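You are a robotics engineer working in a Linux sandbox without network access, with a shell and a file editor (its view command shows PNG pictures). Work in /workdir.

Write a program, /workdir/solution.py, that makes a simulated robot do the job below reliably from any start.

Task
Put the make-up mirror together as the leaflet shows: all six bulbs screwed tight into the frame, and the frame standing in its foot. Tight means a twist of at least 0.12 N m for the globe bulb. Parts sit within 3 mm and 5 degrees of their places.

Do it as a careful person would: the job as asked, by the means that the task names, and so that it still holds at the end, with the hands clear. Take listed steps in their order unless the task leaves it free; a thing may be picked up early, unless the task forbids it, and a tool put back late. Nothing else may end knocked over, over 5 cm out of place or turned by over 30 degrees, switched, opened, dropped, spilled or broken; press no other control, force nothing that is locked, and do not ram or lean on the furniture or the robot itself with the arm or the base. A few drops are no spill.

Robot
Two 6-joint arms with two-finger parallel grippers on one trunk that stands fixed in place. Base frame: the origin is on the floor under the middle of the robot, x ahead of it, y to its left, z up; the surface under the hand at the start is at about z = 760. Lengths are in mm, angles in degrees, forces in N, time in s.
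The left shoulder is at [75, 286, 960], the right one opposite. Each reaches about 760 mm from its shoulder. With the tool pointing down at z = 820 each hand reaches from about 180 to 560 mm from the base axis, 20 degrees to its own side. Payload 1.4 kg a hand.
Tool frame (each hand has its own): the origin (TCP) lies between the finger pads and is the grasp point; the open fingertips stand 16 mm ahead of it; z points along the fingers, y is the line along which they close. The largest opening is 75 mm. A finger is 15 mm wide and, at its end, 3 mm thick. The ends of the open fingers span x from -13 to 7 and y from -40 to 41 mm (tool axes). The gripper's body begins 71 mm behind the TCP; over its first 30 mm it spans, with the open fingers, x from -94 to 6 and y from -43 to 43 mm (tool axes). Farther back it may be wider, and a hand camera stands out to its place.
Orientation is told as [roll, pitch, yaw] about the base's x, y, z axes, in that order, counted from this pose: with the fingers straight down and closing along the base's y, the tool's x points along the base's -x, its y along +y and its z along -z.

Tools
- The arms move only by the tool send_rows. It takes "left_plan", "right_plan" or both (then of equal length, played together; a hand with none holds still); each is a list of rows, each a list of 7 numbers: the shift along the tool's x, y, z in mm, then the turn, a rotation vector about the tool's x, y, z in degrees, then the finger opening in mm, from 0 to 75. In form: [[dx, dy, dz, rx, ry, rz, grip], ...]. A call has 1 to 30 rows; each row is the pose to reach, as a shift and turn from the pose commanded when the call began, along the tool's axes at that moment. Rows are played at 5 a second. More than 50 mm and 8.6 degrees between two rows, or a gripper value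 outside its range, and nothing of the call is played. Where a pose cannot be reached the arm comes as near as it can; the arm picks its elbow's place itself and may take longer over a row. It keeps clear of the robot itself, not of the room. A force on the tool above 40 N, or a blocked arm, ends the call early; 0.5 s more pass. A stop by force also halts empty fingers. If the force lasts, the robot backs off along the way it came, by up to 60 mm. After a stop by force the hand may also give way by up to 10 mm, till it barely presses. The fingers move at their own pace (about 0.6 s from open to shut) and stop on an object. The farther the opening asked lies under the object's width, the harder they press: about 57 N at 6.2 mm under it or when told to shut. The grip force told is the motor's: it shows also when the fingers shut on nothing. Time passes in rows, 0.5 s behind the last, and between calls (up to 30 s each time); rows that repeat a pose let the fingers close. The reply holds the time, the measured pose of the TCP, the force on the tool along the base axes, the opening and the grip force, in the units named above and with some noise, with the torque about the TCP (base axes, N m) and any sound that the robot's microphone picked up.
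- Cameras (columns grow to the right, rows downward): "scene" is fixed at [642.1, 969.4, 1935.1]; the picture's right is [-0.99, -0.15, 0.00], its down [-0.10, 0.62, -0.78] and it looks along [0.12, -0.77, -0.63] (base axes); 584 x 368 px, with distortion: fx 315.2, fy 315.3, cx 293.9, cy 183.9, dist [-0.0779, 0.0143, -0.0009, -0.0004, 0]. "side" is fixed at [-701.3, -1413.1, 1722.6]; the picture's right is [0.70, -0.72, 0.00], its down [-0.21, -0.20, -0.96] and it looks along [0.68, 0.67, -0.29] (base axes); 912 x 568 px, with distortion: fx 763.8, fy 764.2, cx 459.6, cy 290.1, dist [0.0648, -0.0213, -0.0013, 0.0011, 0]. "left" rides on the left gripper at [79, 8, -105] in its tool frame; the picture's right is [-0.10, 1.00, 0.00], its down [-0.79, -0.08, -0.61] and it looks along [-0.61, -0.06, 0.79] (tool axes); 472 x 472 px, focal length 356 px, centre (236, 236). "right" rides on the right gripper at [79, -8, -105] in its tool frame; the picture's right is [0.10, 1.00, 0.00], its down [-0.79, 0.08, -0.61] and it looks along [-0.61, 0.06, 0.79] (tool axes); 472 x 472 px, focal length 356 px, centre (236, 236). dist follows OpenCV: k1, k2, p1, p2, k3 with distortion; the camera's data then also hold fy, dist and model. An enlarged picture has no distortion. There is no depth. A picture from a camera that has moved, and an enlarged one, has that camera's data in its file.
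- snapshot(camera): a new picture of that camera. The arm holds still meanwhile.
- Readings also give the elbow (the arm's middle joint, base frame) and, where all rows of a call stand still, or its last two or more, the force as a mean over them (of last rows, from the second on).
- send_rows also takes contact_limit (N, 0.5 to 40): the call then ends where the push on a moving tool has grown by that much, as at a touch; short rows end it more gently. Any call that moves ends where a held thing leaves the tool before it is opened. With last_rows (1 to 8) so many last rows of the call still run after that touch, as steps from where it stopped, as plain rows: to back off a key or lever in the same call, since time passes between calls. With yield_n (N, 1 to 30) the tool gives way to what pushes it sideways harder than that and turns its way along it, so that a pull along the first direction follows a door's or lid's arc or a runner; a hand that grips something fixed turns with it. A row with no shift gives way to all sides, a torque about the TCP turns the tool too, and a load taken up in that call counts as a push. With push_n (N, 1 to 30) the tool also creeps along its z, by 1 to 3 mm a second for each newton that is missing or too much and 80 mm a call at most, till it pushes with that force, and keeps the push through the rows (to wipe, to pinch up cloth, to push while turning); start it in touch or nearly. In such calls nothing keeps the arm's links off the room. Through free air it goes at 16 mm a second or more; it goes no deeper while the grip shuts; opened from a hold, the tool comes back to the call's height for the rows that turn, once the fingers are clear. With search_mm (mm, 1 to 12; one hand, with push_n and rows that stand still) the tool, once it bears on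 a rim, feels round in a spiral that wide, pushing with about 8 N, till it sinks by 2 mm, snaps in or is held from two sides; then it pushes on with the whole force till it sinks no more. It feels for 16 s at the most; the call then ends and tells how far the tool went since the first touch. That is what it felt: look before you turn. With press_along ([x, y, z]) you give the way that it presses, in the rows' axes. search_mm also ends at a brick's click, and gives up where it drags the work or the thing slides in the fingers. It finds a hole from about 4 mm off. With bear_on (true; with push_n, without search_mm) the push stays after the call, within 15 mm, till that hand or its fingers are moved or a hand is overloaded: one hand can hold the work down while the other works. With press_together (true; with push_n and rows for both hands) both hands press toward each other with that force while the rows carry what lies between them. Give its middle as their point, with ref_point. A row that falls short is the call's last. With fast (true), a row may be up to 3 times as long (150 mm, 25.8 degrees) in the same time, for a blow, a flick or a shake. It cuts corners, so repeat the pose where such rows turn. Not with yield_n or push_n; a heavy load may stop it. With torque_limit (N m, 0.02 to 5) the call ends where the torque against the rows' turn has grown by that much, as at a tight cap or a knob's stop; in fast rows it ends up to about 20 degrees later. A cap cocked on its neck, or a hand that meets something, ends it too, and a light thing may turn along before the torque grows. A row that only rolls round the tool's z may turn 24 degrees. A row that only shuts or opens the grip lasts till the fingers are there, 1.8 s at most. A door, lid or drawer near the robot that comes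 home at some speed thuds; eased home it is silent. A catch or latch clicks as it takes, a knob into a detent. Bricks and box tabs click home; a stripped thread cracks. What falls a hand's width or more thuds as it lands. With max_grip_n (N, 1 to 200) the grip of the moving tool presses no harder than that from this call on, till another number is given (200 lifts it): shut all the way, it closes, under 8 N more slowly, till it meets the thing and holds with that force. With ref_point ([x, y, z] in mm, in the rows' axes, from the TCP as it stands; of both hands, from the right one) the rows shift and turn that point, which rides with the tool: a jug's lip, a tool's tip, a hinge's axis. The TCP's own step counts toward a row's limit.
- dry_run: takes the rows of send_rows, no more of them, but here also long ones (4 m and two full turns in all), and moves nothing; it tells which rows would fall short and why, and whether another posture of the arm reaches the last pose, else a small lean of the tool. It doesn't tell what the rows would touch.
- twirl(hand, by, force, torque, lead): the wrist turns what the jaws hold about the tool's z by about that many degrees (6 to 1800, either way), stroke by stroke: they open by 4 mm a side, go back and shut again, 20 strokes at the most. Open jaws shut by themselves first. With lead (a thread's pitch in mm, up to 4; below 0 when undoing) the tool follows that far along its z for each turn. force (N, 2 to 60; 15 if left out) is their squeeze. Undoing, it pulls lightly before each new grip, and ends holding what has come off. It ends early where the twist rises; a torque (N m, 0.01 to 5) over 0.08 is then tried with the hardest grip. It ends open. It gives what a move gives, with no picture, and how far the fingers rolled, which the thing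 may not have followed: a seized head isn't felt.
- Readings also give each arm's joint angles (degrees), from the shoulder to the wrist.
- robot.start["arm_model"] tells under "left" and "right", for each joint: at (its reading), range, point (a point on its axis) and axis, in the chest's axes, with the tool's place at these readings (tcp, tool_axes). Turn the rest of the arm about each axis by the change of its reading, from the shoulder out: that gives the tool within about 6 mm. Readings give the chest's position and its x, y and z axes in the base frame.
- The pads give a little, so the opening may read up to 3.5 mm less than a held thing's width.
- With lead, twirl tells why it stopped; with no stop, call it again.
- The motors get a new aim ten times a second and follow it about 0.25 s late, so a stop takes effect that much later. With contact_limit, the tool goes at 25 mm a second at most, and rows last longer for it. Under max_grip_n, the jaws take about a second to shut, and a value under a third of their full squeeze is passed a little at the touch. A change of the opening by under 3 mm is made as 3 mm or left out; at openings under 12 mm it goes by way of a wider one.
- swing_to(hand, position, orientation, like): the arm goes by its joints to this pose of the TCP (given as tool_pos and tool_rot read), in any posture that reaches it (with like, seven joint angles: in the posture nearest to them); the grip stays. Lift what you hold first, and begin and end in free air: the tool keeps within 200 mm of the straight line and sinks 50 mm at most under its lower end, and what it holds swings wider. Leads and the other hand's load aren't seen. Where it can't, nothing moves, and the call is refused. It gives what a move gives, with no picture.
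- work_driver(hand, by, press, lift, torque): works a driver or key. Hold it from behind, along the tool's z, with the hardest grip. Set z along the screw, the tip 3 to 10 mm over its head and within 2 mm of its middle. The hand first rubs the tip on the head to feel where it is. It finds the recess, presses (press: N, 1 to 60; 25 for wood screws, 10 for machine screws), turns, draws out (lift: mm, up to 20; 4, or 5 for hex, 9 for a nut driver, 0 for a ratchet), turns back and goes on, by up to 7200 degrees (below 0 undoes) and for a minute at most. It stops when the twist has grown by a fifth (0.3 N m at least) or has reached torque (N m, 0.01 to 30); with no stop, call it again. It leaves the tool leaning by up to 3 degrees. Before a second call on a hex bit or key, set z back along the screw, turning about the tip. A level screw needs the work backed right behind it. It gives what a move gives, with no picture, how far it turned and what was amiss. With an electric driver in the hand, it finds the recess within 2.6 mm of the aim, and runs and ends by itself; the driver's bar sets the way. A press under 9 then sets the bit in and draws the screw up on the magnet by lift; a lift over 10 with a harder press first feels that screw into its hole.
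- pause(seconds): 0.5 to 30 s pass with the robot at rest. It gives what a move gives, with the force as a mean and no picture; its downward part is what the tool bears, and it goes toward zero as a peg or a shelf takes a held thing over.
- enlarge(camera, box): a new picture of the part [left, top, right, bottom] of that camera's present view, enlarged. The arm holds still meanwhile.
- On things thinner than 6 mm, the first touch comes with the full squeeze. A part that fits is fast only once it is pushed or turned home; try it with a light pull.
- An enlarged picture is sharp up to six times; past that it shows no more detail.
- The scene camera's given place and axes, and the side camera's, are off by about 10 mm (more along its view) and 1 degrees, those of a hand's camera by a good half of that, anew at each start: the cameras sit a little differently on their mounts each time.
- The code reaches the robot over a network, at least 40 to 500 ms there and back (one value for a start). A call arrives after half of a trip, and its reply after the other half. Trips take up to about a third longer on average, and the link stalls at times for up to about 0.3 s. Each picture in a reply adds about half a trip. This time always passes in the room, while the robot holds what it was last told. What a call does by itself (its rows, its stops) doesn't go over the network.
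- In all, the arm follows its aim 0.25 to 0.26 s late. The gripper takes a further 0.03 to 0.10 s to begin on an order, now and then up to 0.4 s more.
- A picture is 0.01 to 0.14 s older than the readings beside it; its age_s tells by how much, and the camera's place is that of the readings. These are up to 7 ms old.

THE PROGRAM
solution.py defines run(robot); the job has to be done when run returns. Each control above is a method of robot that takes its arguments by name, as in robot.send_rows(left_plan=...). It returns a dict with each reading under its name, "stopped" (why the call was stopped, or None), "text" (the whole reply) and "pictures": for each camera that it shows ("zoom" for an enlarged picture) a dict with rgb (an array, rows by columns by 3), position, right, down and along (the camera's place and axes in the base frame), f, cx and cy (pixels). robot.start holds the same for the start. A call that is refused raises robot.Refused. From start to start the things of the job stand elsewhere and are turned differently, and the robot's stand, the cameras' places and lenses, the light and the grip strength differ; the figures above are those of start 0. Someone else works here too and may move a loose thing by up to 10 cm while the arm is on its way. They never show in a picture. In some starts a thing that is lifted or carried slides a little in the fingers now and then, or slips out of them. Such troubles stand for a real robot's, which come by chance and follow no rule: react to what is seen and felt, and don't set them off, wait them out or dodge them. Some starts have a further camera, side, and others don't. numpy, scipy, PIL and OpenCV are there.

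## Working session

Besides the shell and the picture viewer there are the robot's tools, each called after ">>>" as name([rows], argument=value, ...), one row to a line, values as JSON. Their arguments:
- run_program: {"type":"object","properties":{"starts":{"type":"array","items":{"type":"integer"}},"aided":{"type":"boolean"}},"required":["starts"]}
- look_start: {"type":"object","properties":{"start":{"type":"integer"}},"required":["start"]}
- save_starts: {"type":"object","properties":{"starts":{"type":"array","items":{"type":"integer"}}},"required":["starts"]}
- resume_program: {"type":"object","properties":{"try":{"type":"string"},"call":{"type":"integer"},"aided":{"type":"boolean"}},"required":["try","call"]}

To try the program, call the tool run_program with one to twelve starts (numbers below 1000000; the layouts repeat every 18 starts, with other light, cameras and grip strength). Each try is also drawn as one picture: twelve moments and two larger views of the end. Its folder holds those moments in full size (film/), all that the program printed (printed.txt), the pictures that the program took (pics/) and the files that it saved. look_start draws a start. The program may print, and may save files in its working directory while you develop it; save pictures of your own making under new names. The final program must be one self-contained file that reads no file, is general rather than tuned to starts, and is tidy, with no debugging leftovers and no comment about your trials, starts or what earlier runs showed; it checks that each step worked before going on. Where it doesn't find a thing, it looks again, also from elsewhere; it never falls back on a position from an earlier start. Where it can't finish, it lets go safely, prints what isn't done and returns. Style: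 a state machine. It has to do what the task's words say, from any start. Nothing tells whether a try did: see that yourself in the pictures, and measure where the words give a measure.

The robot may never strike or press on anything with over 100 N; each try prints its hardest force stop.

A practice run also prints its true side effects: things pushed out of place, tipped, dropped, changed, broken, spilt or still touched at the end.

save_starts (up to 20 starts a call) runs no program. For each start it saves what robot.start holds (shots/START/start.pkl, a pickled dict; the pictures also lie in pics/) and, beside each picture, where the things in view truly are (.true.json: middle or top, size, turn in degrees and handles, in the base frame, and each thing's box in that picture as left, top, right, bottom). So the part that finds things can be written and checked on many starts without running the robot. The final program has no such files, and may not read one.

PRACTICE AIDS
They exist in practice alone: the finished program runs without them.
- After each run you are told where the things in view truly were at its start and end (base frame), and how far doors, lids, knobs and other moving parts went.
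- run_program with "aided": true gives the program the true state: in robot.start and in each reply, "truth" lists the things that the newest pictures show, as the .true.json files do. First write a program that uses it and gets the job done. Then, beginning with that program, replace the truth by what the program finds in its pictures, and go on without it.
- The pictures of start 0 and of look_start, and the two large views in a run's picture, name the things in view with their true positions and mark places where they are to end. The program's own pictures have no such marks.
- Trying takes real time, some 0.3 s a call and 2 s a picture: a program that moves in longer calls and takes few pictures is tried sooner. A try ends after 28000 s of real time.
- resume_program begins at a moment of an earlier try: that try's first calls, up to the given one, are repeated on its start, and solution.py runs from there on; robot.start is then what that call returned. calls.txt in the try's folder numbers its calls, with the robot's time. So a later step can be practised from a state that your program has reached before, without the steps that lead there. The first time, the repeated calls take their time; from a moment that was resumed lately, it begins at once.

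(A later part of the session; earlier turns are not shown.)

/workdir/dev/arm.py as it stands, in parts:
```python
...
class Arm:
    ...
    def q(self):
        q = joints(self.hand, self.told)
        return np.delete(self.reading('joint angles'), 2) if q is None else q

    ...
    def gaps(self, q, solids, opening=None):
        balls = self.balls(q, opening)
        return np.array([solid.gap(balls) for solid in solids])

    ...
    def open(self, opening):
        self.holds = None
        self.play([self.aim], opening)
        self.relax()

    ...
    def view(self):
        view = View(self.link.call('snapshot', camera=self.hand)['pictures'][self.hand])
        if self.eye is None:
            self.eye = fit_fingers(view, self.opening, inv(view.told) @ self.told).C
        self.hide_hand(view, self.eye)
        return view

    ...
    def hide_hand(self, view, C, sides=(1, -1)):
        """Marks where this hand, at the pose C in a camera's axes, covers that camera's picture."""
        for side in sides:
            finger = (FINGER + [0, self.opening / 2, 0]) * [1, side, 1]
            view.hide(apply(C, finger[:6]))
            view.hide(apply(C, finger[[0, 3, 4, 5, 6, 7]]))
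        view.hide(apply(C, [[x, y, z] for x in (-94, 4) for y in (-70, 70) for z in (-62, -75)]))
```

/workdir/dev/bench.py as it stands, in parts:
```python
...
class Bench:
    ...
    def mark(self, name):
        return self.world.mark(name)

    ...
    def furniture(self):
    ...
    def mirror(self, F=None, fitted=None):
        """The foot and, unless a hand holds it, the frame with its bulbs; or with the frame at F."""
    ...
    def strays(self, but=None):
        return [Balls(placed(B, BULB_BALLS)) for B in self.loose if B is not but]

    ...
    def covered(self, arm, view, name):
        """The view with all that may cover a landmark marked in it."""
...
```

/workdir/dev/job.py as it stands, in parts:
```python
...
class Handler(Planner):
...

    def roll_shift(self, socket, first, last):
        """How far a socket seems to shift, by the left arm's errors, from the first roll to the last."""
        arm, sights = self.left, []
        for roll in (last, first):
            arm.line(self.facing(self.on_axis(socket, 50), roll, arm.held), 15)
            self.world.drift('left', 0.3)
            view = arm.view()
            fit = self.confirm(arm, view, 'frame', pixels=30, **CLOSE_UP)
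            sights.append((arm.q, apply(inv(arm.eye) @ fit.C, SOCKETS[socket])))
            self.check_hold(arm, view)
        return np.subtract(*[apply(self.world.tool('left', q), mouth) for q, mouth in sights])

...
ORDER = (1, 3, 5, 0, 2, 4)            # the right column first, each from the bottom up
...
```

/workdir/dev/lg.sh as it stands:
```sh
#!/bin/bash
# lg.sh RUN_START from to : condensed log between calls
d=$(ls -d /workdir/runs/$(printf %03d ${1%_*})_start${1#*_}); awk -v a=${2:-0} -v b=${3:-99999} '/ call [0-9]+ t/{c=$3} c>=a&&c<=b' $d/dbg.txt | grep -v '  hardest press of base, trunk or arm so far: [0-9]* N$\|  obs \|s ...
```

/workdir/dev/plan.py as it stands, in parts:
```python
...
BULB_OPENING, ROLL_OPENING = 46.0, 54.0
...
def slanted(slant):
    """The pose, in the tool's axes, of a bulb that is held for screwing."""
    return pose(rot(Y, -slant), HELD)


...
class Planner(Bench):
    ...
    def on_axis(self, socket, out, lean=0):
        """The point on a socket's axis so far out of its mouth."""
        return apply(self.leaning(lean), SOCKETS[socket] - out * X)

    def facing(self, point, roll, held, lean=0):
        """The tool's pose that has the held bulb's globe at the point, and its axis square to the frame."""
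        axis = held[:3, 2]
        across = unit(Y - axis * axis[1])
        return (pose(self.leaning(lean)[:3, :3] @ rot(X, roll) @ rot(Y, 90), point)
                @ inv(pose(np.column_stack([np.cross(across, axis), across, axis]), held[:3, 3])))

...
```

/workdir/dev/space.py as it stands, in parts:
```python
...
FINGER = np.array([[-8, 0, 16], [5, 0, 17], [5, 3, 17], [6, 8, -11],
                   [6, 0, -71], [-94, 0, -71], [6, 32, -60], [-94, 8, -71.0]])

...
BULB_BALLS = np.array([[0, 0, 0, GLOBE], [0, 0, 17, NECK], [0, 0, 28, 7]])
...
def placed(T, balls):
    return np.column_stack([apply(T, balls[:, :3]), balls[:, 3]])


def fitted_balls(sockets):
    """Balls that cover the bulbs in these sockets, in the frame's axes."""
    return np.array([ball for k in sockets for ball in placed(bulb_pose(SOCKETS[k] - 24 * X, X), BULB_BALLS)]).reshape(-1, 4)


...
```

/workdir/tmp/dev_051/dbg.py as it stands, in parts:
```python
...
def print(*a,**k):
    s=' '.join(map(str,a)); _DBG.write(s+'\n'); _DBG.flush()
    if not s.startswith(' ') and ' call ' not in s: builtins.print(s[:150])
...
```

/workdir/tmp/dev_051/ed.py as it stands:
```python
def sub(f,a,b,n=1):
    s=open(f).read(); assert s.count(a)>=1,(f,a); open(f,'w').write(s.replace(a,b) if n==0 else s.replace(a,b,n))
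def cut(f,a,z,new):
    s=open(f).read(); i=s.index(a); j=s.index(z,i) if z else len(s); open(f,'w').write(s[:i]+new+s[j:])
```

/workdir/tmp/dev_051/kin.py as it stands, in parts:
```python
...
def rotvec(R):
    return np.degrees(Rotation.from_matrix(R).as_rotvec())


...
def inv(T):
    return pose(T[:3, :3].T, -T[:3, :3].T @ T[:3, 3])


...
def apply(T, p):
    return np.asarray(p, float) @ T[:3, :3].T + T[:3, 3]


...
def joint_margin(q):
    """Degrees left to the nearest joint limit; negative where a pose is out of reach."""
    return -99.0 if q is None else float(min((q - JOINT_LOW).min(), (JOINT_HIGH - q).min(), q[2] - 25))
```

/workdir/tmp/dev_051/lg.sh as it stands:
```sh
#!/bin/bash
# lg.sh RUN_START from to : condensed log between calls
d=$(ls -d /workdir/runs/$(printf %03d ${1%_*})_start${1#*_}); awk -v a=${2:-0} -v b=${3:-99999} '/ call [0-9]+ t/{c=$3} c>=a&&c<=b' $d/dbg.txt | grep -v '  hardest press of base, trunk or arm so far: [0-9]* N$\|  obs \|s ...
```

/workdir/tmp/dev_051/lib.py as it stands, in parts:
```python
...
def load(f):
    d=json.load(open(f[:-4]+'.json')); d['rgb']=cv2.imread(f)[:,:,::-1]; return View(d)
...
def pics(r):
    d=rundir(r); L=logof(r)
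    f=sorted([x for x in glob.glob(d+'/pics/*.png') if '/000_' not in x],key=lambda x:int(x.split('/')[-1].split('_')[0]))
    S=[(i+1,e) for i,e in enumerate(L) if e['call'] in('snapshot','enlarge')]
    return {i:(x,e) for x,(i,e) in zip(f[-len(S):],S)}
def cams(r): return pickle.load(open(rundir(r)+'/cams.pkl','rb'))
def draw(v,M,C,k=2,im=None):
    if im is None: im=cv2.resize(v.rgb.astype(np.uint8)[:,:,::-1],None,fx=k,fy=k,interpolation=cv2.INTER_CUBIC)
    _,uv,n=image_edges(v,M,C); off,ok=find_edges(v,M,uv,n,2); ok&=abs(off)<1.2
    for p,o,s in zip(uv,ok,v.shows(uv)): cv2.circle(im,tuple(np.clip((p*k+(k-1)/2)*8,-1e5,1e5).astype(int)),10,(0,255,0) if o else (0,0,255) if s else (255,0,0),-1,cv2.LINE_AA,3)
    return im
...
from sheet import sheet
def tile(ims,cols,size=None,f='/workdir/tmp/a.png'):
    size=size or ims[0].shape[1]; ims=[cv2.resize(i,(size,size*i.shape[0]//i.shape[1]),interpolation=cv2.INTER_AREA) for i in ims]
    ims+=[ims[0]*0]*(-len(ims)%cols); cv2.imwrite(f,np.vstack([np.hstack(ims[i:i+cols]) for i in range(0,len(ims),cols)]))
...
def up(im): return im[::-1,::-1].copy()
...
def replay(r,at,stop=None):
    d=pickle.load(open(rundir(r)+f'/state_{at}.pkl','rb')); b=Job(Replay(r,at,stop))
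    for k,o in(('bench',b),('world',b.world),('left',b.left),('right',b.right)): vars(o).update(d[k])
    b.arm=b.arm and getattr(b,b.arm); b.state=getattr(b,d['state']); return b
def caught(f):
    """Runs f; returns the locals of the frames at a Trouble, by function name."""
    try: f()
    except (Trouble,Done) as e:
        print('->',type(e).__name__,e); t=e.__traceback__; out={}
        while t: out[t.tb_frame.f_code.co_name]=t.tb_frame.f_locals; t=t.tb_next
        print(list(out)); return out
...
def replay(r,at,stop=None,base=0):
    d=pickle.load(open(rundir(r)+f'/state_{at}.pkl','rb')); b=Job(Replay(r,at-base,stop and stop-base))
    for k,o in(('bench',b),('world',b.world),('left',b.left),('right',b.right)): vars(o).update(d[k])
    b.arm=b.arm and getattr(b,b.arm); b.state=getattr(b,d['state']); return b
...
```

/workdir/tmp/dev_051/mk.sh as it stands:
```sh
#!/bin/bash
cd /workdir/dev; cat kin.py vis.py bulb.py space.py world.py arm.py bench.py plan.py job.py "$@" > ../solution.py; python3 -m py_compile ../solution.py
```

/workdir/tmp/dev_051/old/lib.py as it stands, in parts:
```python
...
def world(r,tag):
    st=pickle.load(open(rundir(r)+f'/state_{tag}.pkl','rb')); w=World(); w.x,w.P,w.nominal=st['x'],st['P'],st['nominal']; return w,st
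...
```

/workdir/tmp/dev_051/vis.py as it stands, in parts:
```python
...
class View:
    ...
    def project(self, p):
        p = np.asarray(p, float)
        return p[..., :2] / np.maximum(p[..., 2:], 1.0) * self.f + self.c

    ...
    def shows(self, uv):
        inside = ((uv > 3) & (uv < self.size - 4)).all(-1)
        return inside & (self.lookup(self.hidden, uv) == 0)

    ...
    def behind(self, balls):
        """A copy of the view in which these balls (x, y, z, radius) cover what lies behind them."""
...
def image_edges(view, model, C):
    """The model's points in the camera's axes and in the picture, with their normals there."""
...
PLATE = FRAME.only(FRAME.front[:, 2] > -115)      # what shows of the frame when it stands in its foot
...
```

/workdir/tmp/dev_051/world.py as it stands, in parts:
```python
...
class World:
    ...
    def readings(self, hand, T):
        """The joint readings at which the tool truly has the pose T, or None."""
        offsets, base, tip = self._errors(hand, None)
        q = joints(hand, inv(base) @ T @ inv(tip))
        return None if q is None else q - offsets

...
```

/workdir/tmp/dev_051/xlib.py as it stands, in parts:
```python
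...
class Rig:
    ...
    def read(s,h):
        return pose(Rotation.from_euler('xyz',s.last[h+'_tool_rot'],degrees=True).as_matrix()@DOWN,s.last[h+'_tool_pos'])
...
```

```bash
cd /workdir/dev; ./lg.sh 55_53 0 9999 190 | grep -v 'stroke\|^[0-9. na]*$\|tongue \[\|^try_\|^screw c\|^tighten\| put \| again ' | cut -c1-200 | head -90
```

```text
survey call 0 t 0.0 cpu 0
  #48 scan (-38,355,17 -48/-19) (92,185,14 -58/-12) (-33,20,17 89/0) (-90,39,16 -91/1) (-39,-36,16 94/0) (-112,-44,17 66/0)
move_bulb call 48 t 103.3 cpu 25
  #60 picked [-0.39 -0.15  9.67] meant [-2.  0. 11.] open 32.9 z [ 0.43 -0.25 -0.87] axis [-0.75 -0.45  0.48]
move_bulb call 73 t 160.7 cpu 42
  #85 picked [-2.78 -0.11  9.52] meant [-2.  0. 11.] open 31.8 z [ 0.   -0.26 -0.97] axis [-0.97 -0.05  0.22]
move_bulb call 97 t 223.3 cpu 59
  #109 picked [-5.11 -0.01  5.14] meant [-2.  0.  7.] open 32.9 z [ 0.18  0.18 -0.97] axis [-0.91  0.34  0.26]
move_bulb call 120 t 282.8 cpu 74
  #132 picked [-3.81 -0.12  5.43] meant [-2.  0.  7.] open 32.2 z [ 0.  0. -1.] axis [ 1.   -0.07 -0.02]
move_bulb call 144 t 348.0 cpu 90
  #156 picked [-2.21  0.01  6.42] meant [-2.  0.  7.] open 32.2 z [-0.    0.26 -0.97] axis [0.97 0.01 0.26]
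take_frame call 168 t 413.6 cpu 102
  #184 frame 22.4
  #186 frame 22.4
  #189 frame 22.4
stand_frame call 189 t 457.1 cpu 104
  #233 standing [-0.12 -1.31  0.35 -3.72  1.03  0.27]
move_bulb call 233 t 529.0 cpu 113
move_bulb: the left arm finds no free way
recover call 237 t 542.5 cpu 120
survey call 241 t 552.6 cpu 120
  #248 standing [-0.21 -1.36  0.33 -3.64  0.54  0.25]
  #280 scan (36,229,33 -11/-15) (-34,228,33 -60/-13) (-34,295,32 -52/-13) (37,295,32 -5/-15) (35,165,33 -9/-14) (-34,353,17 -47/-18)
fetch call 280 t 642.4 cpu 141
  #292 picked [-3.77  0.04  7.51] meant [-3. -0.  7.] open 32.2 z [ 0.47 -0.51 -0.72] axis [-0.47 -0.    0.88]
  #294 watch 1 [76.5  -7.31] 383 (-50, 25)
start_bulb call 295 t 680.2 cpu 144
start_bulb: the frame is not where it was
recover call 299 t 687.0 cpu 145
survey call 317 t 726.9 cpu 149
  #324 standing [-0.21 -1.38  0.36 -4.1   1.22  1.04]
  #358 scan (-83,84,16 -85/-18) (-35,294,33 -53/-13) (36,294,34 -5/-15) (36,230,32 -11/-14) (-34,228,33 -60/-15) (37,166,31 -8/-14)
move_bulb call 358 t 825.9 cpu 174
  #370 picked [-3.85 -0.06  6.03] meant [-2.  0.  7.] open 32.5 z [ 0.   -0.26 -0.97] axis [-0.83  0.07  0.55]
fetch call 382 t 884.7 cpu 184
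  #394 picked [-4.33  0.21  8.46] meant [-3. -0.  7.] open 32.5 z [ 0.46 -0.59 -0.67] axis [-0.47 -0.    0.88]
  #396 watch 1 [76.06 -7.04] 382 (-45, 25)
start_bulb call 397 t 925.3 cpu 189
  #401 shift [-6.05 -2.21 -0.16]
  #405 bulb [-46.5   -0.33   0.63] tip [-0.69 -0.98] slant 27.4 side 0.5
  #411 bulb [-38.71   0.06   2.54] tip [-0.12  0.97] slant 27.4 side 0.5
  #411 lined up, error [ 0.21 -0.26 -0.93]
  #415 bulb [-29.12   0.97   0.57] tip [ 0.   -0.11] slant 27.2 side 0.2
  #419 stays True [29.66 -0.1   0.44] frame came 6.6
  # 624 send_rows  left hand out of reach, approached as far as the arm can: row 1 (row 1: the arm can't take that pose from this posture; short by 0.0 mm and 3.0 degrees)
fetch call 636 t 1325.5 cpu 202
  #650 picked [-3.98  0.27  7.81] meant [-3. -0.  7.] open 32.5 z [ 0.37 -0.63 -0.68] axis [-0.47 -0.    0.88]
  #652 watch 3 [76.37 -7.2 ] 381 (-50, 25)
start_bulb call 653 t 1371.0 cpu 207
  #657 shift [-1.01 -1.94  0.71]
  #661 bulb [-49.92   0.31  -0.57] tip [-1.92 -2.18] slant 24.8 side -2.3
  #666 bulb [-37.93   1.32   2.27] tip [1.08 0.88] slant 24.8 side -2.3
  #666 lined up, error [-0.23 -1.68 -0.15]
  #670 bulb [-29.68   0.15  -0.2 ] tip [-0.14  0.02] slant 25.1 side -2.1
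  #674 stays True [30.08 -0.09  1.28] frame came 4.2
29.0 27.2 25.5 23.8 23.2 22.6   # 799 send_rows  left hand out of reach, approached as far as the arm can: row 1 (row 1: the arm can't take that pose from this posture; short by 0.0 mm and 3.0 degrees
fetch call 810 t 1641.7 cpu 218
  #823 picked [-3.49 -0.2   5.23] meant [-3. -0.  7.] open 32.5 z [ 0.33 -0.62 -0.72] axis [-0.47 -0.    0.88]
  #825 watch 5 [66.73 -7.45] 379 (-65, 20)
start_bulb call 826 t 1683.2 cpu 223
  #830 shift [ 0.49 -1.91  1.81]
  #834 bulb [-46.2    1.22   3.25] tip [0.82 4.81] slant 29.7 side -4.8
  #839 bulb [-41.23  -1.51   0.8 ] tip [-1.58 -0.77] slant 29.7 side -4.8
  #843 bulb [-39.03   0.1    1.2 ] tip [ 0.05 -0.31] slant 29.7 side -4.8
  #843 lined up, error [ 0.41 -0.3   1.41]
  #847 bulb [-31.79  -0.29  -1.32] tip [-0.34 -1.02] slant 29.7 side -4.8
  #851 bulb [-29.62   0.18  -0.38] tip [-0.    0.01] slant 29.7 side -4.9
  #855 stays True [29.9  -0.29  0.26] frame came 1.9
fetch call 966 t 1921.7 cpu 234
  #980 picked [-3.14 -0.17  7.79] meant [-3. -0.  7.] open 31.8 z [ 0.62 -0.06 -0.78] axis [-0.59 -0.    0.81]
  #982 watch 0 [76.35 -7.33] 445 (0, 40)
start_bulb call 983 t 1962.5 cpu 238
  #987 shift [-1.11 -1.21 -0.68]
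  #991 bulb [-48.54   0.46   0.49] tip [-1.69 -1.31] slant 35.5 side -3.5
  #997 bulb [-37.93   2.13   1.16] tip [ 2.16 -0.49] slant 35.5 side -3.5
  #1001 bulb [-38.82   0.54   1.38] tip [ 0.48 -0.27] slant 35.5 side -3.5
  #1001 lined up, error [-0.93 -2.17 -0.31]
  #1005 bulb [-30.15  -1.12   0.84] tip [-0.29  0.1 ] slant 34.9 side -2.4
  #1009 stays True [28.76 -0.22  0.51] frame came 6.6
screw: the left hand has no room to turn the bulb
recover call 1013 t 1998.3 cpu 241
survey call 1018 t 2005.3 cpu 241
  #1026 standing [-0.14 -2.07  0.19 -5.16  0.53  0.55]
  #1042 scan (36,230,32 -12/-15) (36,166,32 -10/-15)
screw: the left hand has no room to turn the bulb
recover call 1042 t 2057.7 cpu 251
survey call 1046 t 2063.5 cpu 251
  #1053 standing [-0.18 -1.97  0.22 -5.25  0.9   0.64]
  #1065 scan (37,231,31 -12/-14) (36,166,32 -9/-16)
```

```bash
cd /workdir/dev; cat > t53.py <<'E'
from lib import *
j=replay('55_53',1013); print(j.mark('frame')[:3,3],rotvec(j.mark('frame')[:3,:3]),j.world.x[:6],j.fitted)
socket=0; solids=j.furniture()+j.mirror(fitted=j.fitted-{0})+j.strays()
for slant in (28,36,42):
  for out in (20,32,42,50):
    s=''
    for roll in range(-20,81,5):
        T=j.facing(j.on_axis(socket,out),roll,slanted(slant)); q=j.world.readings('left',T)
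        if q is None: s+=' U'; continue
        g=j.left.gaps(q,solids,ROLL_OPENING)
        if roll%20==0: s+=' | %d: %d %d %d %d g%d%s'%(roll,q[2],q[3],q[4],q[5],g.min(),'BSTbrltfFGCxxx'[g.argmin()])
    print(slant,out,s)
j=replay('55_53',233); v=caught(j.state); w=v['travel']; print(w['need'].round(),w['a'],w['b'],j.left.gaps(w['a'],w['solids']).round(),j.left.gaps(w['b'],w['solids']).round(),sum(joint_margin(q)>4 and w['clear'](q) for q in w['stops']))
j=replay('55_53',295); v=caught(j.state); print(v['confirm']['fit'] and (v['confirm']['fit'].share,v['confirm']['fit'].count),v['roll_shift']['roll'])
vw=v['confirm']['view']; cv2.imwrite('/workdir/tmp/a.png',up(draw(j.covered(j.left,vw,'frame'),PLATE,inv(j.left.camera)@j.mark('frame'))))
E
python3 t53.py; grep '#29[5-9]' ../runs/055_start53/dbg.txt
```

```text
[421.9   85.79 926.55] [-0.53 -1.96  3.42] [-1.81  1.27  0.72  0.82 -2.72 -0.16] {0, 1, 3, 5}
28 20  | -20: 164 -52 116 35 g16C | 0: 155 -36 131 25 g16C | 20: 147 -25 144 16 g16C | 40: 139 -16 156 8 g16C | 60: 132 -11 167 -1 g13C | 80: 130 -25 177 -24 g9C
28 32  | -20: 166 -51 118 36 g8B | 0: 157 -35 132 27 g9B | 20: 148 -22 146 19 g9B | 40: 139 -12 157 12 g9B | 60: 131 -4 168 5 g9B | 80: 126 -2 177 -6 g8B
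28 42  | -20: 167 -51 120 37 g-1B | 0: 158 -33 134 28 g0B | 20: 149 -20 147 21 g0B | 40: 140 -9 158 15 g0B | 60: 131 2 168 11 g0B | 80: 121 20 178 13 g-1B
28 50  | -20: 168 -50 121 38 g-9B | 0: 159 -32 135 29 g-6B | 20: 149 -18 148 23 g-7B | 40: 140 -6 159 18 g-8B | 60: 130 8 169 16 g-8B | 80: 116 37 177 28 g-9B
36 20  | -20: 159 -35 108 35 g12C | 0: 149 -19 125 28 g16C | 20: 139 -6 140 23 g12C | 40: 129 6 153 20 g3C | 60: 117 23 165 21 g0C | 80: 100 59 175 41 g-3C
36 32  | -20: 161 -35 110 36 g10B | 0: 151 -18 126 29 g9B | 20: 140 -4 141 25 g9B | 40: 129 9 154 24 g9B | 60: 117 28 165 27 g10C | 80: 98 69 174 51 g0r
36 42  | -20: 162 -34 111 37 g0B | 0: 152 -17 128 31 g0B | 20: 141 -3 142 27 g0B | 40: 130 12 154 27 g0B | 60: 117 33 165 32 g0B | 80: 98 75 173 58 g0B
36 50  | -20: 164 -33 112 38 g-7B | 0: 153 -16 129 32 g-8B | 20: 142 -1 143 29 g-7B | 40: 130 15 155 30 g-7B | 60: 117 37 165 36 g-7B | 80: 98 78 172 63 g-8B
42 20  | -20: 154 -25 102 35 g6C | 0: 144 -9 121 29 g16C | 20: 133 4 137 26 g6C | 40: 121 20 151 27 g-5C | 60: 108 41 162 34 g-6C | 80: 88 83 171 60 g-13C
42 32  | -20: 156 -24 104 36 g10B | 0: 146 -8 122 31 g12B | 20: 135 6 138 29 g11B | 40: 122 22 151 30 g1C | 60: 108 45 162 38 g0C | 80: 88 86 170 65 g-8r
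42 42  | -20: 158 -24 105 36 g1B | 0: 147 -7 123 32 g4B | 20: 136 7 138 31 g2B | 40: 123 25 151 33 g0B | 60: 108 49 162 42 g0B | 80: 89 88 169 68 g-6r
42 50  | -20: 159 -23 106 37 g-4B | 0: 148 -6 124 33 g0B | 20: 137 8 139 32 g-3B | 40: 123 27 151 35 g-6B | 60: 108 51 161 45 g-7B | 80: 90 90 168 70 g-8B
-> Trouble the left arm finds no free way
['caught', 'move_bulb', 'pick', 'travel']
[20. 20. 20. 20. 20. 20. 20. 20.  8. 20. 20. 20. 20. 20. 20. 20. 20. 20.] [ 22.1   -5.24 132.45  31.65 117.91  86.88] [10.07 28.58 94.59 55.66 92.24  8.57] [118.  82. 104.  95. 207. 132.  77. 100.  33.  84.  31. 180.  85. 128.  68.  74. 117. 411.] [161.  93.  87.  78. 286.  24.  60.  79.  11.  78.  25. 155.  40.  88.  36.  69.  95. 463.] 32
-> Trouble the frame is not where it was
['caught', 'start_bulb', 'roll_shift', 'confirm']
None -50
```

View /workdir/tmp/a.png

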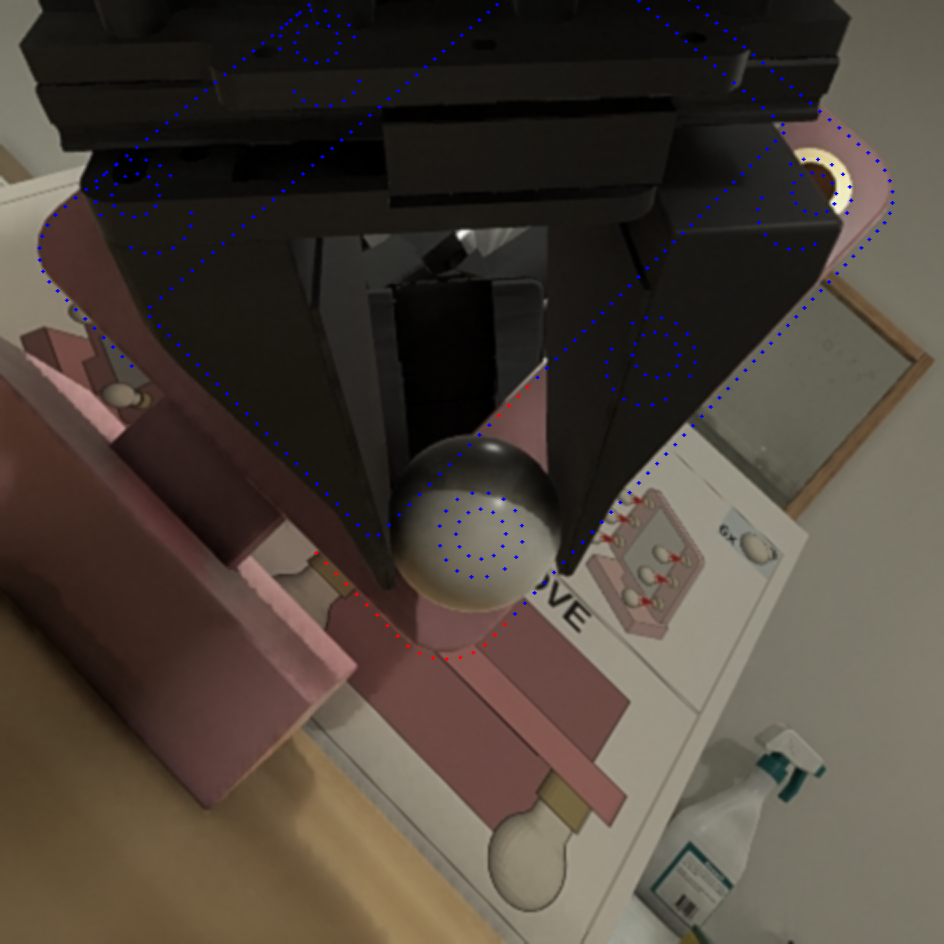

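```bash
cd /workdir/dev; grep -n 'def hide' -A16 vis.py; cat > t54.py <<'E'
from lib import *
ims=[]
for r,i in (('55_53',299),('55_53',50),('55_40',1416),('55_40',223),('55_71',1),('55_71',2)):
    P=pics(r); C=cams(r); i=min(k for k in C if k>=i); c=C[i]; v=load(P[i][0]); im=cv2.convertScaleAbs(cv2.resize(v.rgb.astype(np.uint8)[:,:,::-1],None,fx=2,fy=2),alpha=2,beta=10)
    def hull(p,col): 
        p=apply(c['eye'],p); cv2.polylines(im,[cv2.convexHull((v.project(p)*2).astype(np.int32))],True,col,1,cv2.LINE_AA)
    for side in (1,-1):
        finger=(FINGER+[0,c['opening']/2,0])*[1,side,1]; hull(finger[:6],(0,255,0)); hull(finger[[0,3,4,5,6,7]],(255,255,0))
    hull([[x,y,z] for x in(-94,4) for y in(-70,70) for z in(-62,-75)],(0,0,255))
    hull([[x,y,z] for x in(-94,4) for y in(-46,46) for z in(-62,-85)],(255,0,255))
    ims.append(up(im))
tile(ims,3,640)
E
python3 t54.py
```

```text
69:    def hide(self, points):
70-        """Marks the convex hull of these points as covered by something else."""
71-        hull = cv2.convexHull(np.clip(self.project(points), -9000, 9000).astype(np.int32))
72-        cv2.fillConvexPoly(self.hidden, hull, 1)
73-        cv2.polylines(self.hidden, [hull], True, 1, 7)
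74-
75-    def behind(self, balls):
76-        """A copy of the view in which these balls (x, y, z, radius) cover what lies behind them."""
77-        view = copy(self)
78-        view.hidden = self.hidden.copy()
79-        for ball in balls[balls[:, 2] > 40]:
80-            cv2.circle(view.hidden, self.project(ball[:3]).astype(int).tolist(), int(self.f * (ball[3] + 2) / ball[2]) + 2, 1, -1)
81-        return view
82-
83-
84-# ---------------------------------------------------------------- edge models
85-
```

View /workdir/tmp/a.png

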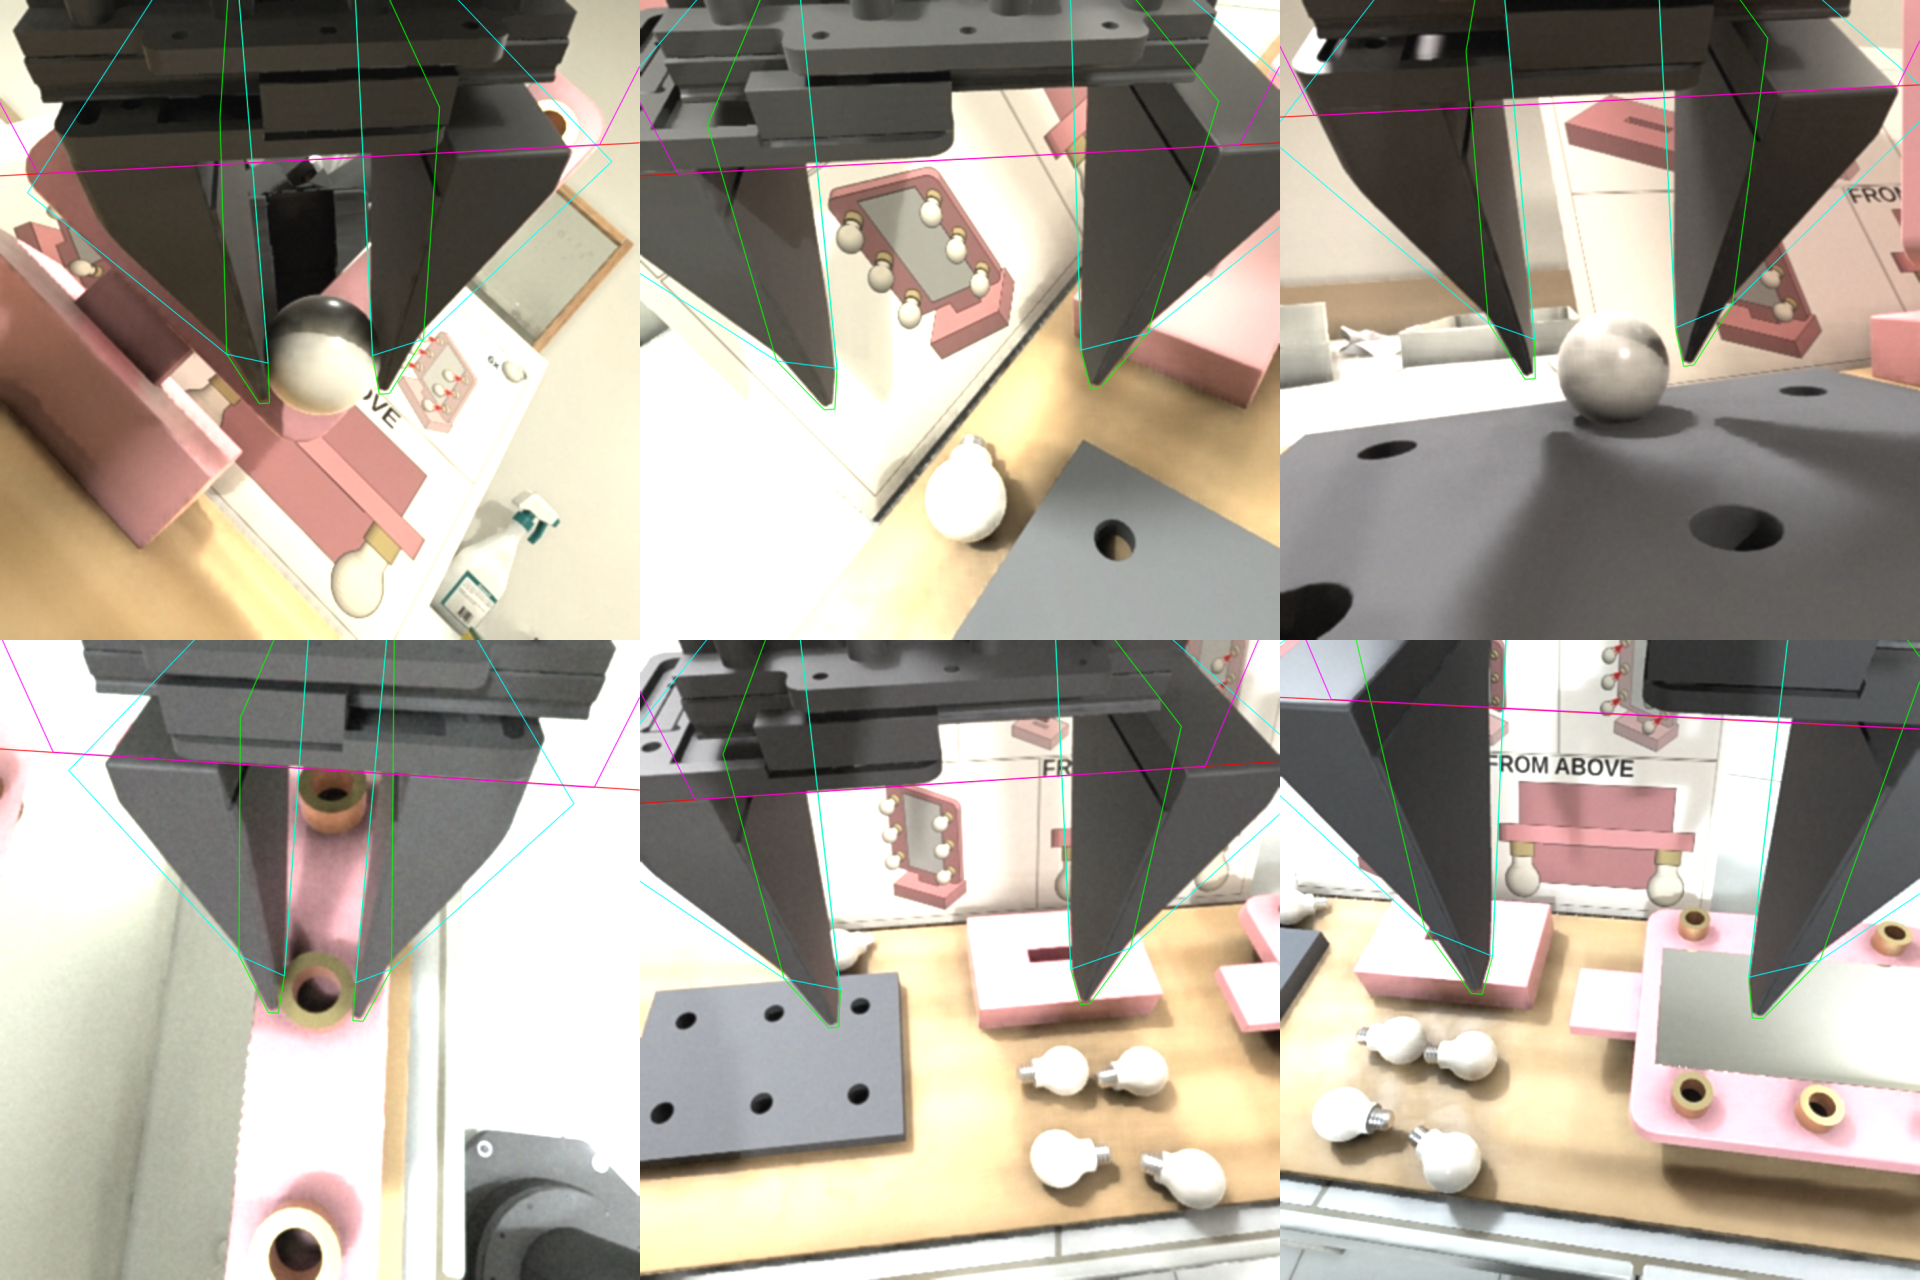

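```bash
cd /workdir/dev; cat > t55.py <<'E'
from lib import *
j=replay('55_53',295); v=caught(j.state); a=j.left; view=v['confirm']['view']
for socket in ORDER:
  j.fitted=set(ORDER[:ORDER.index(socket)])
  for slant,out in ((28,50),(28,32),(36,50),(36,32)):
    s=[]
    for roll in range(-85,61,10):
        T=j.facing(j.on_axis(socket,out),roll,slanted(slant)); cam=T@inv(a.eye); vw=copy(view); vw.hidden=view.hidden*0; a.hide_hand(vw,a.eye)
        vw=vw.behind(placed(inv(cam),np.vstack([placed(T@slanted(slant),BULB_BALLS),placed(j.mark('frame'),fitted_balls(j.fitted))])))
        P,uv,_=image_edges(vw,PLATE,inv(cam)@j.mark('frame')); s.append(int((vw.shows(uv)&(P[:,2]>20)).sum()))
    print(socket,slant,out,s)
E
python3 t55.py | tail -24 > ../tmp/old.txt; python3 - <<'E'
exec(open('ed.py').read())
sub('space.py','[6, 32, -60]','[6, 28, -60]')
sub('arm.py','for y in (-70, 70) for z in (-62, -75)','for y in (-42, 42) for z in (-62, -90)')
sub('lib.py','for y in(-70,70) for z in(-62,-75)','for y in(-42,42) for z in(-62,-90)')
E
python3 t55.py | tail -26 > ../tmp/new.txt; cat ../tmp/old.txt | head -16; echo; cat ../tmp/new.txt; grep -n 'FINGER\b' *.py | grep -v '^[te][0-9]'
```

```text
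1 28 50 [99, 99, 82, 57, 39, 72, 83, 101, 110, 118, 96, 87, 82, 67, 90]
1 28 32 [88, 84, 70, 54, 38, 64, 76, 83, 84, 77, 76, 70, 69, 56, 78]
1 36 50 [79, 72, 60, 25, 31, 59, 74, 83, 86, 93, 89, 90, 99, 83, 94]
1 36 32 [77, 68, 56, 36, 30, 60, 63, 69, 54, 68, 71, 76, 78, 67, 75]
3 28 50 [123, 113, 95, 85, 74, 95, 106, 114, 134, 131, 106, 105, 109, 104, 119]
3 28 32 [124, 118, 92, 78, 64, 73, 83, 89, 80, 73, 80, 75, 85, 87, 105]
3 36 50 [95, 91, 76, 60, 66, 77, 93, 106, 127, 133, 121, 113, 127, 123, 130]
3 36 32 [108, 95, 75, 58, 62, 72, 78, 86, 76, 89, 88, 89, 98, 94, 105]
5 28 50 [65, 76, 96, 90, 76, 76, 68, 78, 91, 106, 108, 118, 134, 134, 127]
5 28 32 [64, 72, 74, 80, 70, 64, 61, 65, 69, 83, 93, 103, 116, 118, 115]
5 36 50 [52, 68, 87, 92, 92, 83, 77, 83, 106, 115, 128, 137, 160, 161, 149]
5 36 32 [51, 56, 69, 84, 81, 71, 63, 62, 66, 95, 106, 115, 136, 136, 128]
0 28 50 [124, 129, 124, 102, 84, 96, 111, 133, 127, 119, 98, 74, 58, 34, 62]
0 28 32 [101, 108, 98, 87, 73, 83, 88, 107, 101, 99, 87, 72, 58, 40, 59]
0 36 50 [146, 138, 135, 99, 91, 98, 106, 117, 107, 96, 86, 62, 37, 14, 36]
0 36 32 [114, 116, 107, 87, 81, 95, 89, 89, 83, 85, 77, 64, 37, 24, 38]

replay differs at 300 send_rows swing_to
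-> Done 
['caught', 'start_bulb', 'line_up', 'line', 'through', 'follow', 'play', 'call', 'f']
arm.py:227:            finger = (FINGER + [0, self.opening / 2, 0]) * [1, side, 1]
lib.py:36:        finger=(FINGER+[0,c['opening']/2,0])*[1,side,1]; v.hide(apply(c['eye'],finger[:6])); v.hide(apply(c['eye'],finger[[0,3,4,5,6,7]]))
space.py:5:FINGER = np.array([[-8, 0, 16], [5, 0, 17], [5, 3, 17], [6, 8, -11],
space.py:12:    finger = np.vstack([np.linspace(FINGER[a], FINGER[b], n) for a, b, n in ((0, 5, 12), (2, 3, 4), (3, 6, 5), (0, 6, 6))])
xl.py:73:        finger=(FINGER+[0,opening/2,0])*[1,side,1]; v.hide(apply(C,finger[:6])); v.hide(apply(C,finger[[0,3,4,5,6,7]]))Traceback (most recent call last):
  File "/workdir/dev/t55.py", line 2, in <module>
    j=replay('55_53',295); v=caught(j.state); a=j.left; view=v['confirm']['view']
                                                             ~^^^^^^^^^^^
KeyError: 'confirm'
```

```bash
cd /workdir/dev; sed -i "s/view=v\['confirm'\]\['view'\]/view=load(pics('55_53')[299][0])/" t55.py; python3 t55.py | tail -24 | head -16
```

```text
1 28 50 [112, 116, 100, 68, 69, 90, 91, 123, 118, 127, 97, 91, 88, 104, 107]
1 28 32 [90, 96, 86, 80, 70, 77, 78, 97, 90, 77, 76, 71, 71, 94, 89]
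1 36 50 [81, 86, 78, 60, 41, 77, 76, 95, 96, 93, 88, 90, 100, 98, 108]
1 36 32 [79, 73, 69, 66, 45, 67, 68, 76, 60, 68, 71, 76, 78, 77, 85]
3 28 50 [136, 128, 116, 92, 88, 112, 112, 135, 143, 139, 110, 108, 112, 118, 123]
3 28 32 [143, 130, 107, 83, 80, 85, 86, 102, 86, 82, 84, 78, 89, 103, 109]
3 36 50 [110, 104, 90, 63, 78, 93, 96, 118, 138, 141, 126, 117, 129, 125, 131]
3 36 32 [124, 102, 82, 70, 70, 79, 82, 94, 81, 94, 94, 93, 102, 96, 109]
5 28 50 [69, 87, 112, 96, 89, 92, 75, 83, 92, 106, 108, 118, 134, 134, 127]
5 28 32 [66, 82, 83, 84, 86, 75, 68, 70, 71, 83, 93, 103, 116, 118, 115]
5 36 50 [54, 76, 97, 96, 104, 100, 84, 88, 109, 116, 129, 138, 161, 161, 150]
5 36 32 [52, 59, 73, 87, 90, 79, 70, 67, 69, 96, 107, 115, 136, 136, 128]
0 28 50 [125, 133, 136, 110, 95, 105, 118, 149, 131, 122, 104, 78, 61, 72, 82]
0 28 32 [102, 111, 109, 102, 81, 89, 91, 107, 107, 103, 95, 80, 60, 83, 73]
0 36 50 [148, 142, 148, 123, 98, 103, 108, 127, 110, 99, 93, 67, 41, 31, 53]
0 36 32 [116, 121, 117, 112, 85, 97, 89, 89, 91, 93, 80, 74, 49, 48, 48]
```

```bash
cd /workdir/dev; ./lg.sh 55_54 0 420 190 | grep -v 'stroke\|^[0-9. na]*$\|tongue \[\|^try_\|^screw c\|^tighten\| put \| again \|picked\|^move' | cut -c1-200 | head -40; ./lg.sh 55_71 0 9999 190 | grep -B6 -A6 '^move_bulb: ' | cut -c1-150; grep -h watch ../runs/055_start{71,51,39}/dbg.txt
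```

```text
survey call 0 t 0.0 cpu 0
  #48 scan (-100,206,18 -97/-19) (-99,363,15 -51/0) (-5,390,16 47/-21) (88,201,17 124/-19) (-25,20,16 -173/0) (-90,15,15 177/0)
take_frame call 149 t 339.8 cpu 86
  #165 frame 22.2
  #167 frame 22.2
  #170 frame 22.2
stand_frame call 170 t 379.6 cpu 88
  #199 standing [ 0.1  -1.57  0.05 -4.23 -0.57  0.11]
fetch call 199 t 422.0 cpu 92
fetch: the right camera gets no view of [ 438. -138.  856.]
recover call 213 t 448.4 cpu 98
survey call 227 t 478.8 cpu 104
  #234 standing [ 0.08 -1.58  0.01 -5.07 -0.41  0.4 ]
  #272 scan (-35,230,33 -13/-15) (-34,296,33 53/-16) (-26,168,35 22/-19) (-4,390,16 47/-21) (35,228,33 -98/-14) (-34,83,15 -41/-19)
fetch call 296 t 640.7 cpu 142
  #311 watch 1 [56.23 -7.25] 371 (-70, 15)
start_bulb call 312 t 675.4 cpu 146
  #316 shift [-0.96 -1.82  0.99]
  #320 bulb [-49.93   2.46  -8.8 ] tip [  1.49 -10.6 ] slant 26.3 side 0.1
  #327 bulb [-38.13   2.04   3.75] tip [2.02 2.34] slant 26.3 side 0.1
  #332 bulb [-37.74   1.14   2.04] tip [1.07 0.63] slant 26.3 side 0.1
  #332 lined up, error [-1.8  -2.47  0.08]
  #336 bulb [-29.07  -0.03  -0.67] tip [-0.11 -0.37] slant 27.0 side -0.9
  #340 stays True [29.83  0.18  0.29] frame came 0.2
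  #125 left again (-38,-35,16 95/0) (-39,-36,17 94/0)
  #135 picked [-3.3  -0.08  4.81] meant [-2.  0.  7.] open 32.7 z [ 0.  0. -1.] axis [ 1.   -0.08 -0.  ]
  #147 left again (-35,295,33 -55/-16) (-34,294,33 -54/-15)
  #147 put (-35,295,33 -55/-16) tilt 16
move_bulb call 147 t 376.3 cpu 95
  #151 left again (-33,21,17 90/0) (-31,19,14 91/0)
move_bulb: the bulb is not where it should be
recover call 155 t 407.9 cpu 104
survey call 160 t 415.2 cpu 104
  #201 scan (-34,231,31 -55/-13) (-33,294,32 -53/-14) (35,295,31 -7/-16) (35,231,31 -10/-15) (-35,354,17 -47/-19) (-32,20,16 90/0)
move_bulb call 201 t 521.0 cpu 138
  #205 left again (-32,20,16 90/0) (-31,20,13 90/0)
  #213 picked [-2.25 -0.05  9.32] meant [-2.  0. 11.] open 31.9 z [ 0.  0. -1.] axis [ 1. -0.  0.]
--
  #271 tongue [  0.72   1.23   0.11  -1.31   1.4  -12.27] F [-0.8, -6.3, -2.1]
  #275 tongue [ -0.19  -1.14   0.13  -0.19   0.99 -22.91] F [-2.6, -1.7, -1.6]
  #281 standing [-0.14 -1.41  0.76 -3.5   0.35  0.12]
move_bulb call 281 t 696.6 cpu 158
  #285 left again (32,158,31 -83/-13) (36,164,31 -81/-15)
  #294 picked [-3.53  0.15 10.39] meant [-2. -0. 11.] open 32.3 z [ 0.13 -0.48 -0.87] axis [-0.7  -0.11  0.71]
move_bulb: a bulb is no longer where it lay
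recover call 307 t 755.8 cpu 165
survey call 311 t 760.9 cpu 165
  #318 standing [-0.32 -1.38  0.66 -3.29  0.49  0.22]
  #350 scan (-36,294,32 -53/-15) (34,294,33 -6/-16) (-35,352,17 -47/-18) (35,230,33 -9/-12) (-3,61,16 75/54) (-34,230,31 -53/-14)
move_bulb call 350 t 858.4 cpu 193
  #354 left again (-3,61,16 75/54) (-4,61,16 76/54)
  #414 watch 1 [75.39 -6.59] 372 (-45, 25)
  #611 watch 3 [75.35 -6.55] 371 (-50, 25)
  #789 watch 5 [65.46 -6.72] 369 (-65, 20)
  #945 watch 0 [75.31 -7.04] 436 (0, 40)
  #1218 watch 2 [75.41 -7.17] 436 (-20, 40)
  #1441 watch 4 [75.22  9.3 ] 370 (-45, 40)
  #262 watch 1 [76.6  -6.99] 323 (-70, 15)
  #456 watch 3 [66.12 -7.03] 372 (-70, 15)
  #666 watch 5 [66.35 -7.07] 373 (-70, 15)
  #853 watch 0 [ 66.81 -15.35] 370 (-70, 15)
  #1053 watch 2 [66.39 -7.06] 373 (-70, 15)
  #1224 watch 4 [66.23 -6.82] 372 (-70, 15)
  #312 watch 1 [ 65.   -14.39] 384 (-70, 15)
  #480 watch 3 [ 64.73 -14.32] 384 (-70, 15)
  #651 watch 5 [ 65.28 -14.58] 386 (-70, 15)
  #826 watch 0 [ 65.61 -14.44] 383 (-70, 15)
  #1001 watch 2 [ 64.44 -14.07] 385 (-70, 15)
  #1184 watch 4 [ 64.87 -14.29] 386 (-70, 15)
```

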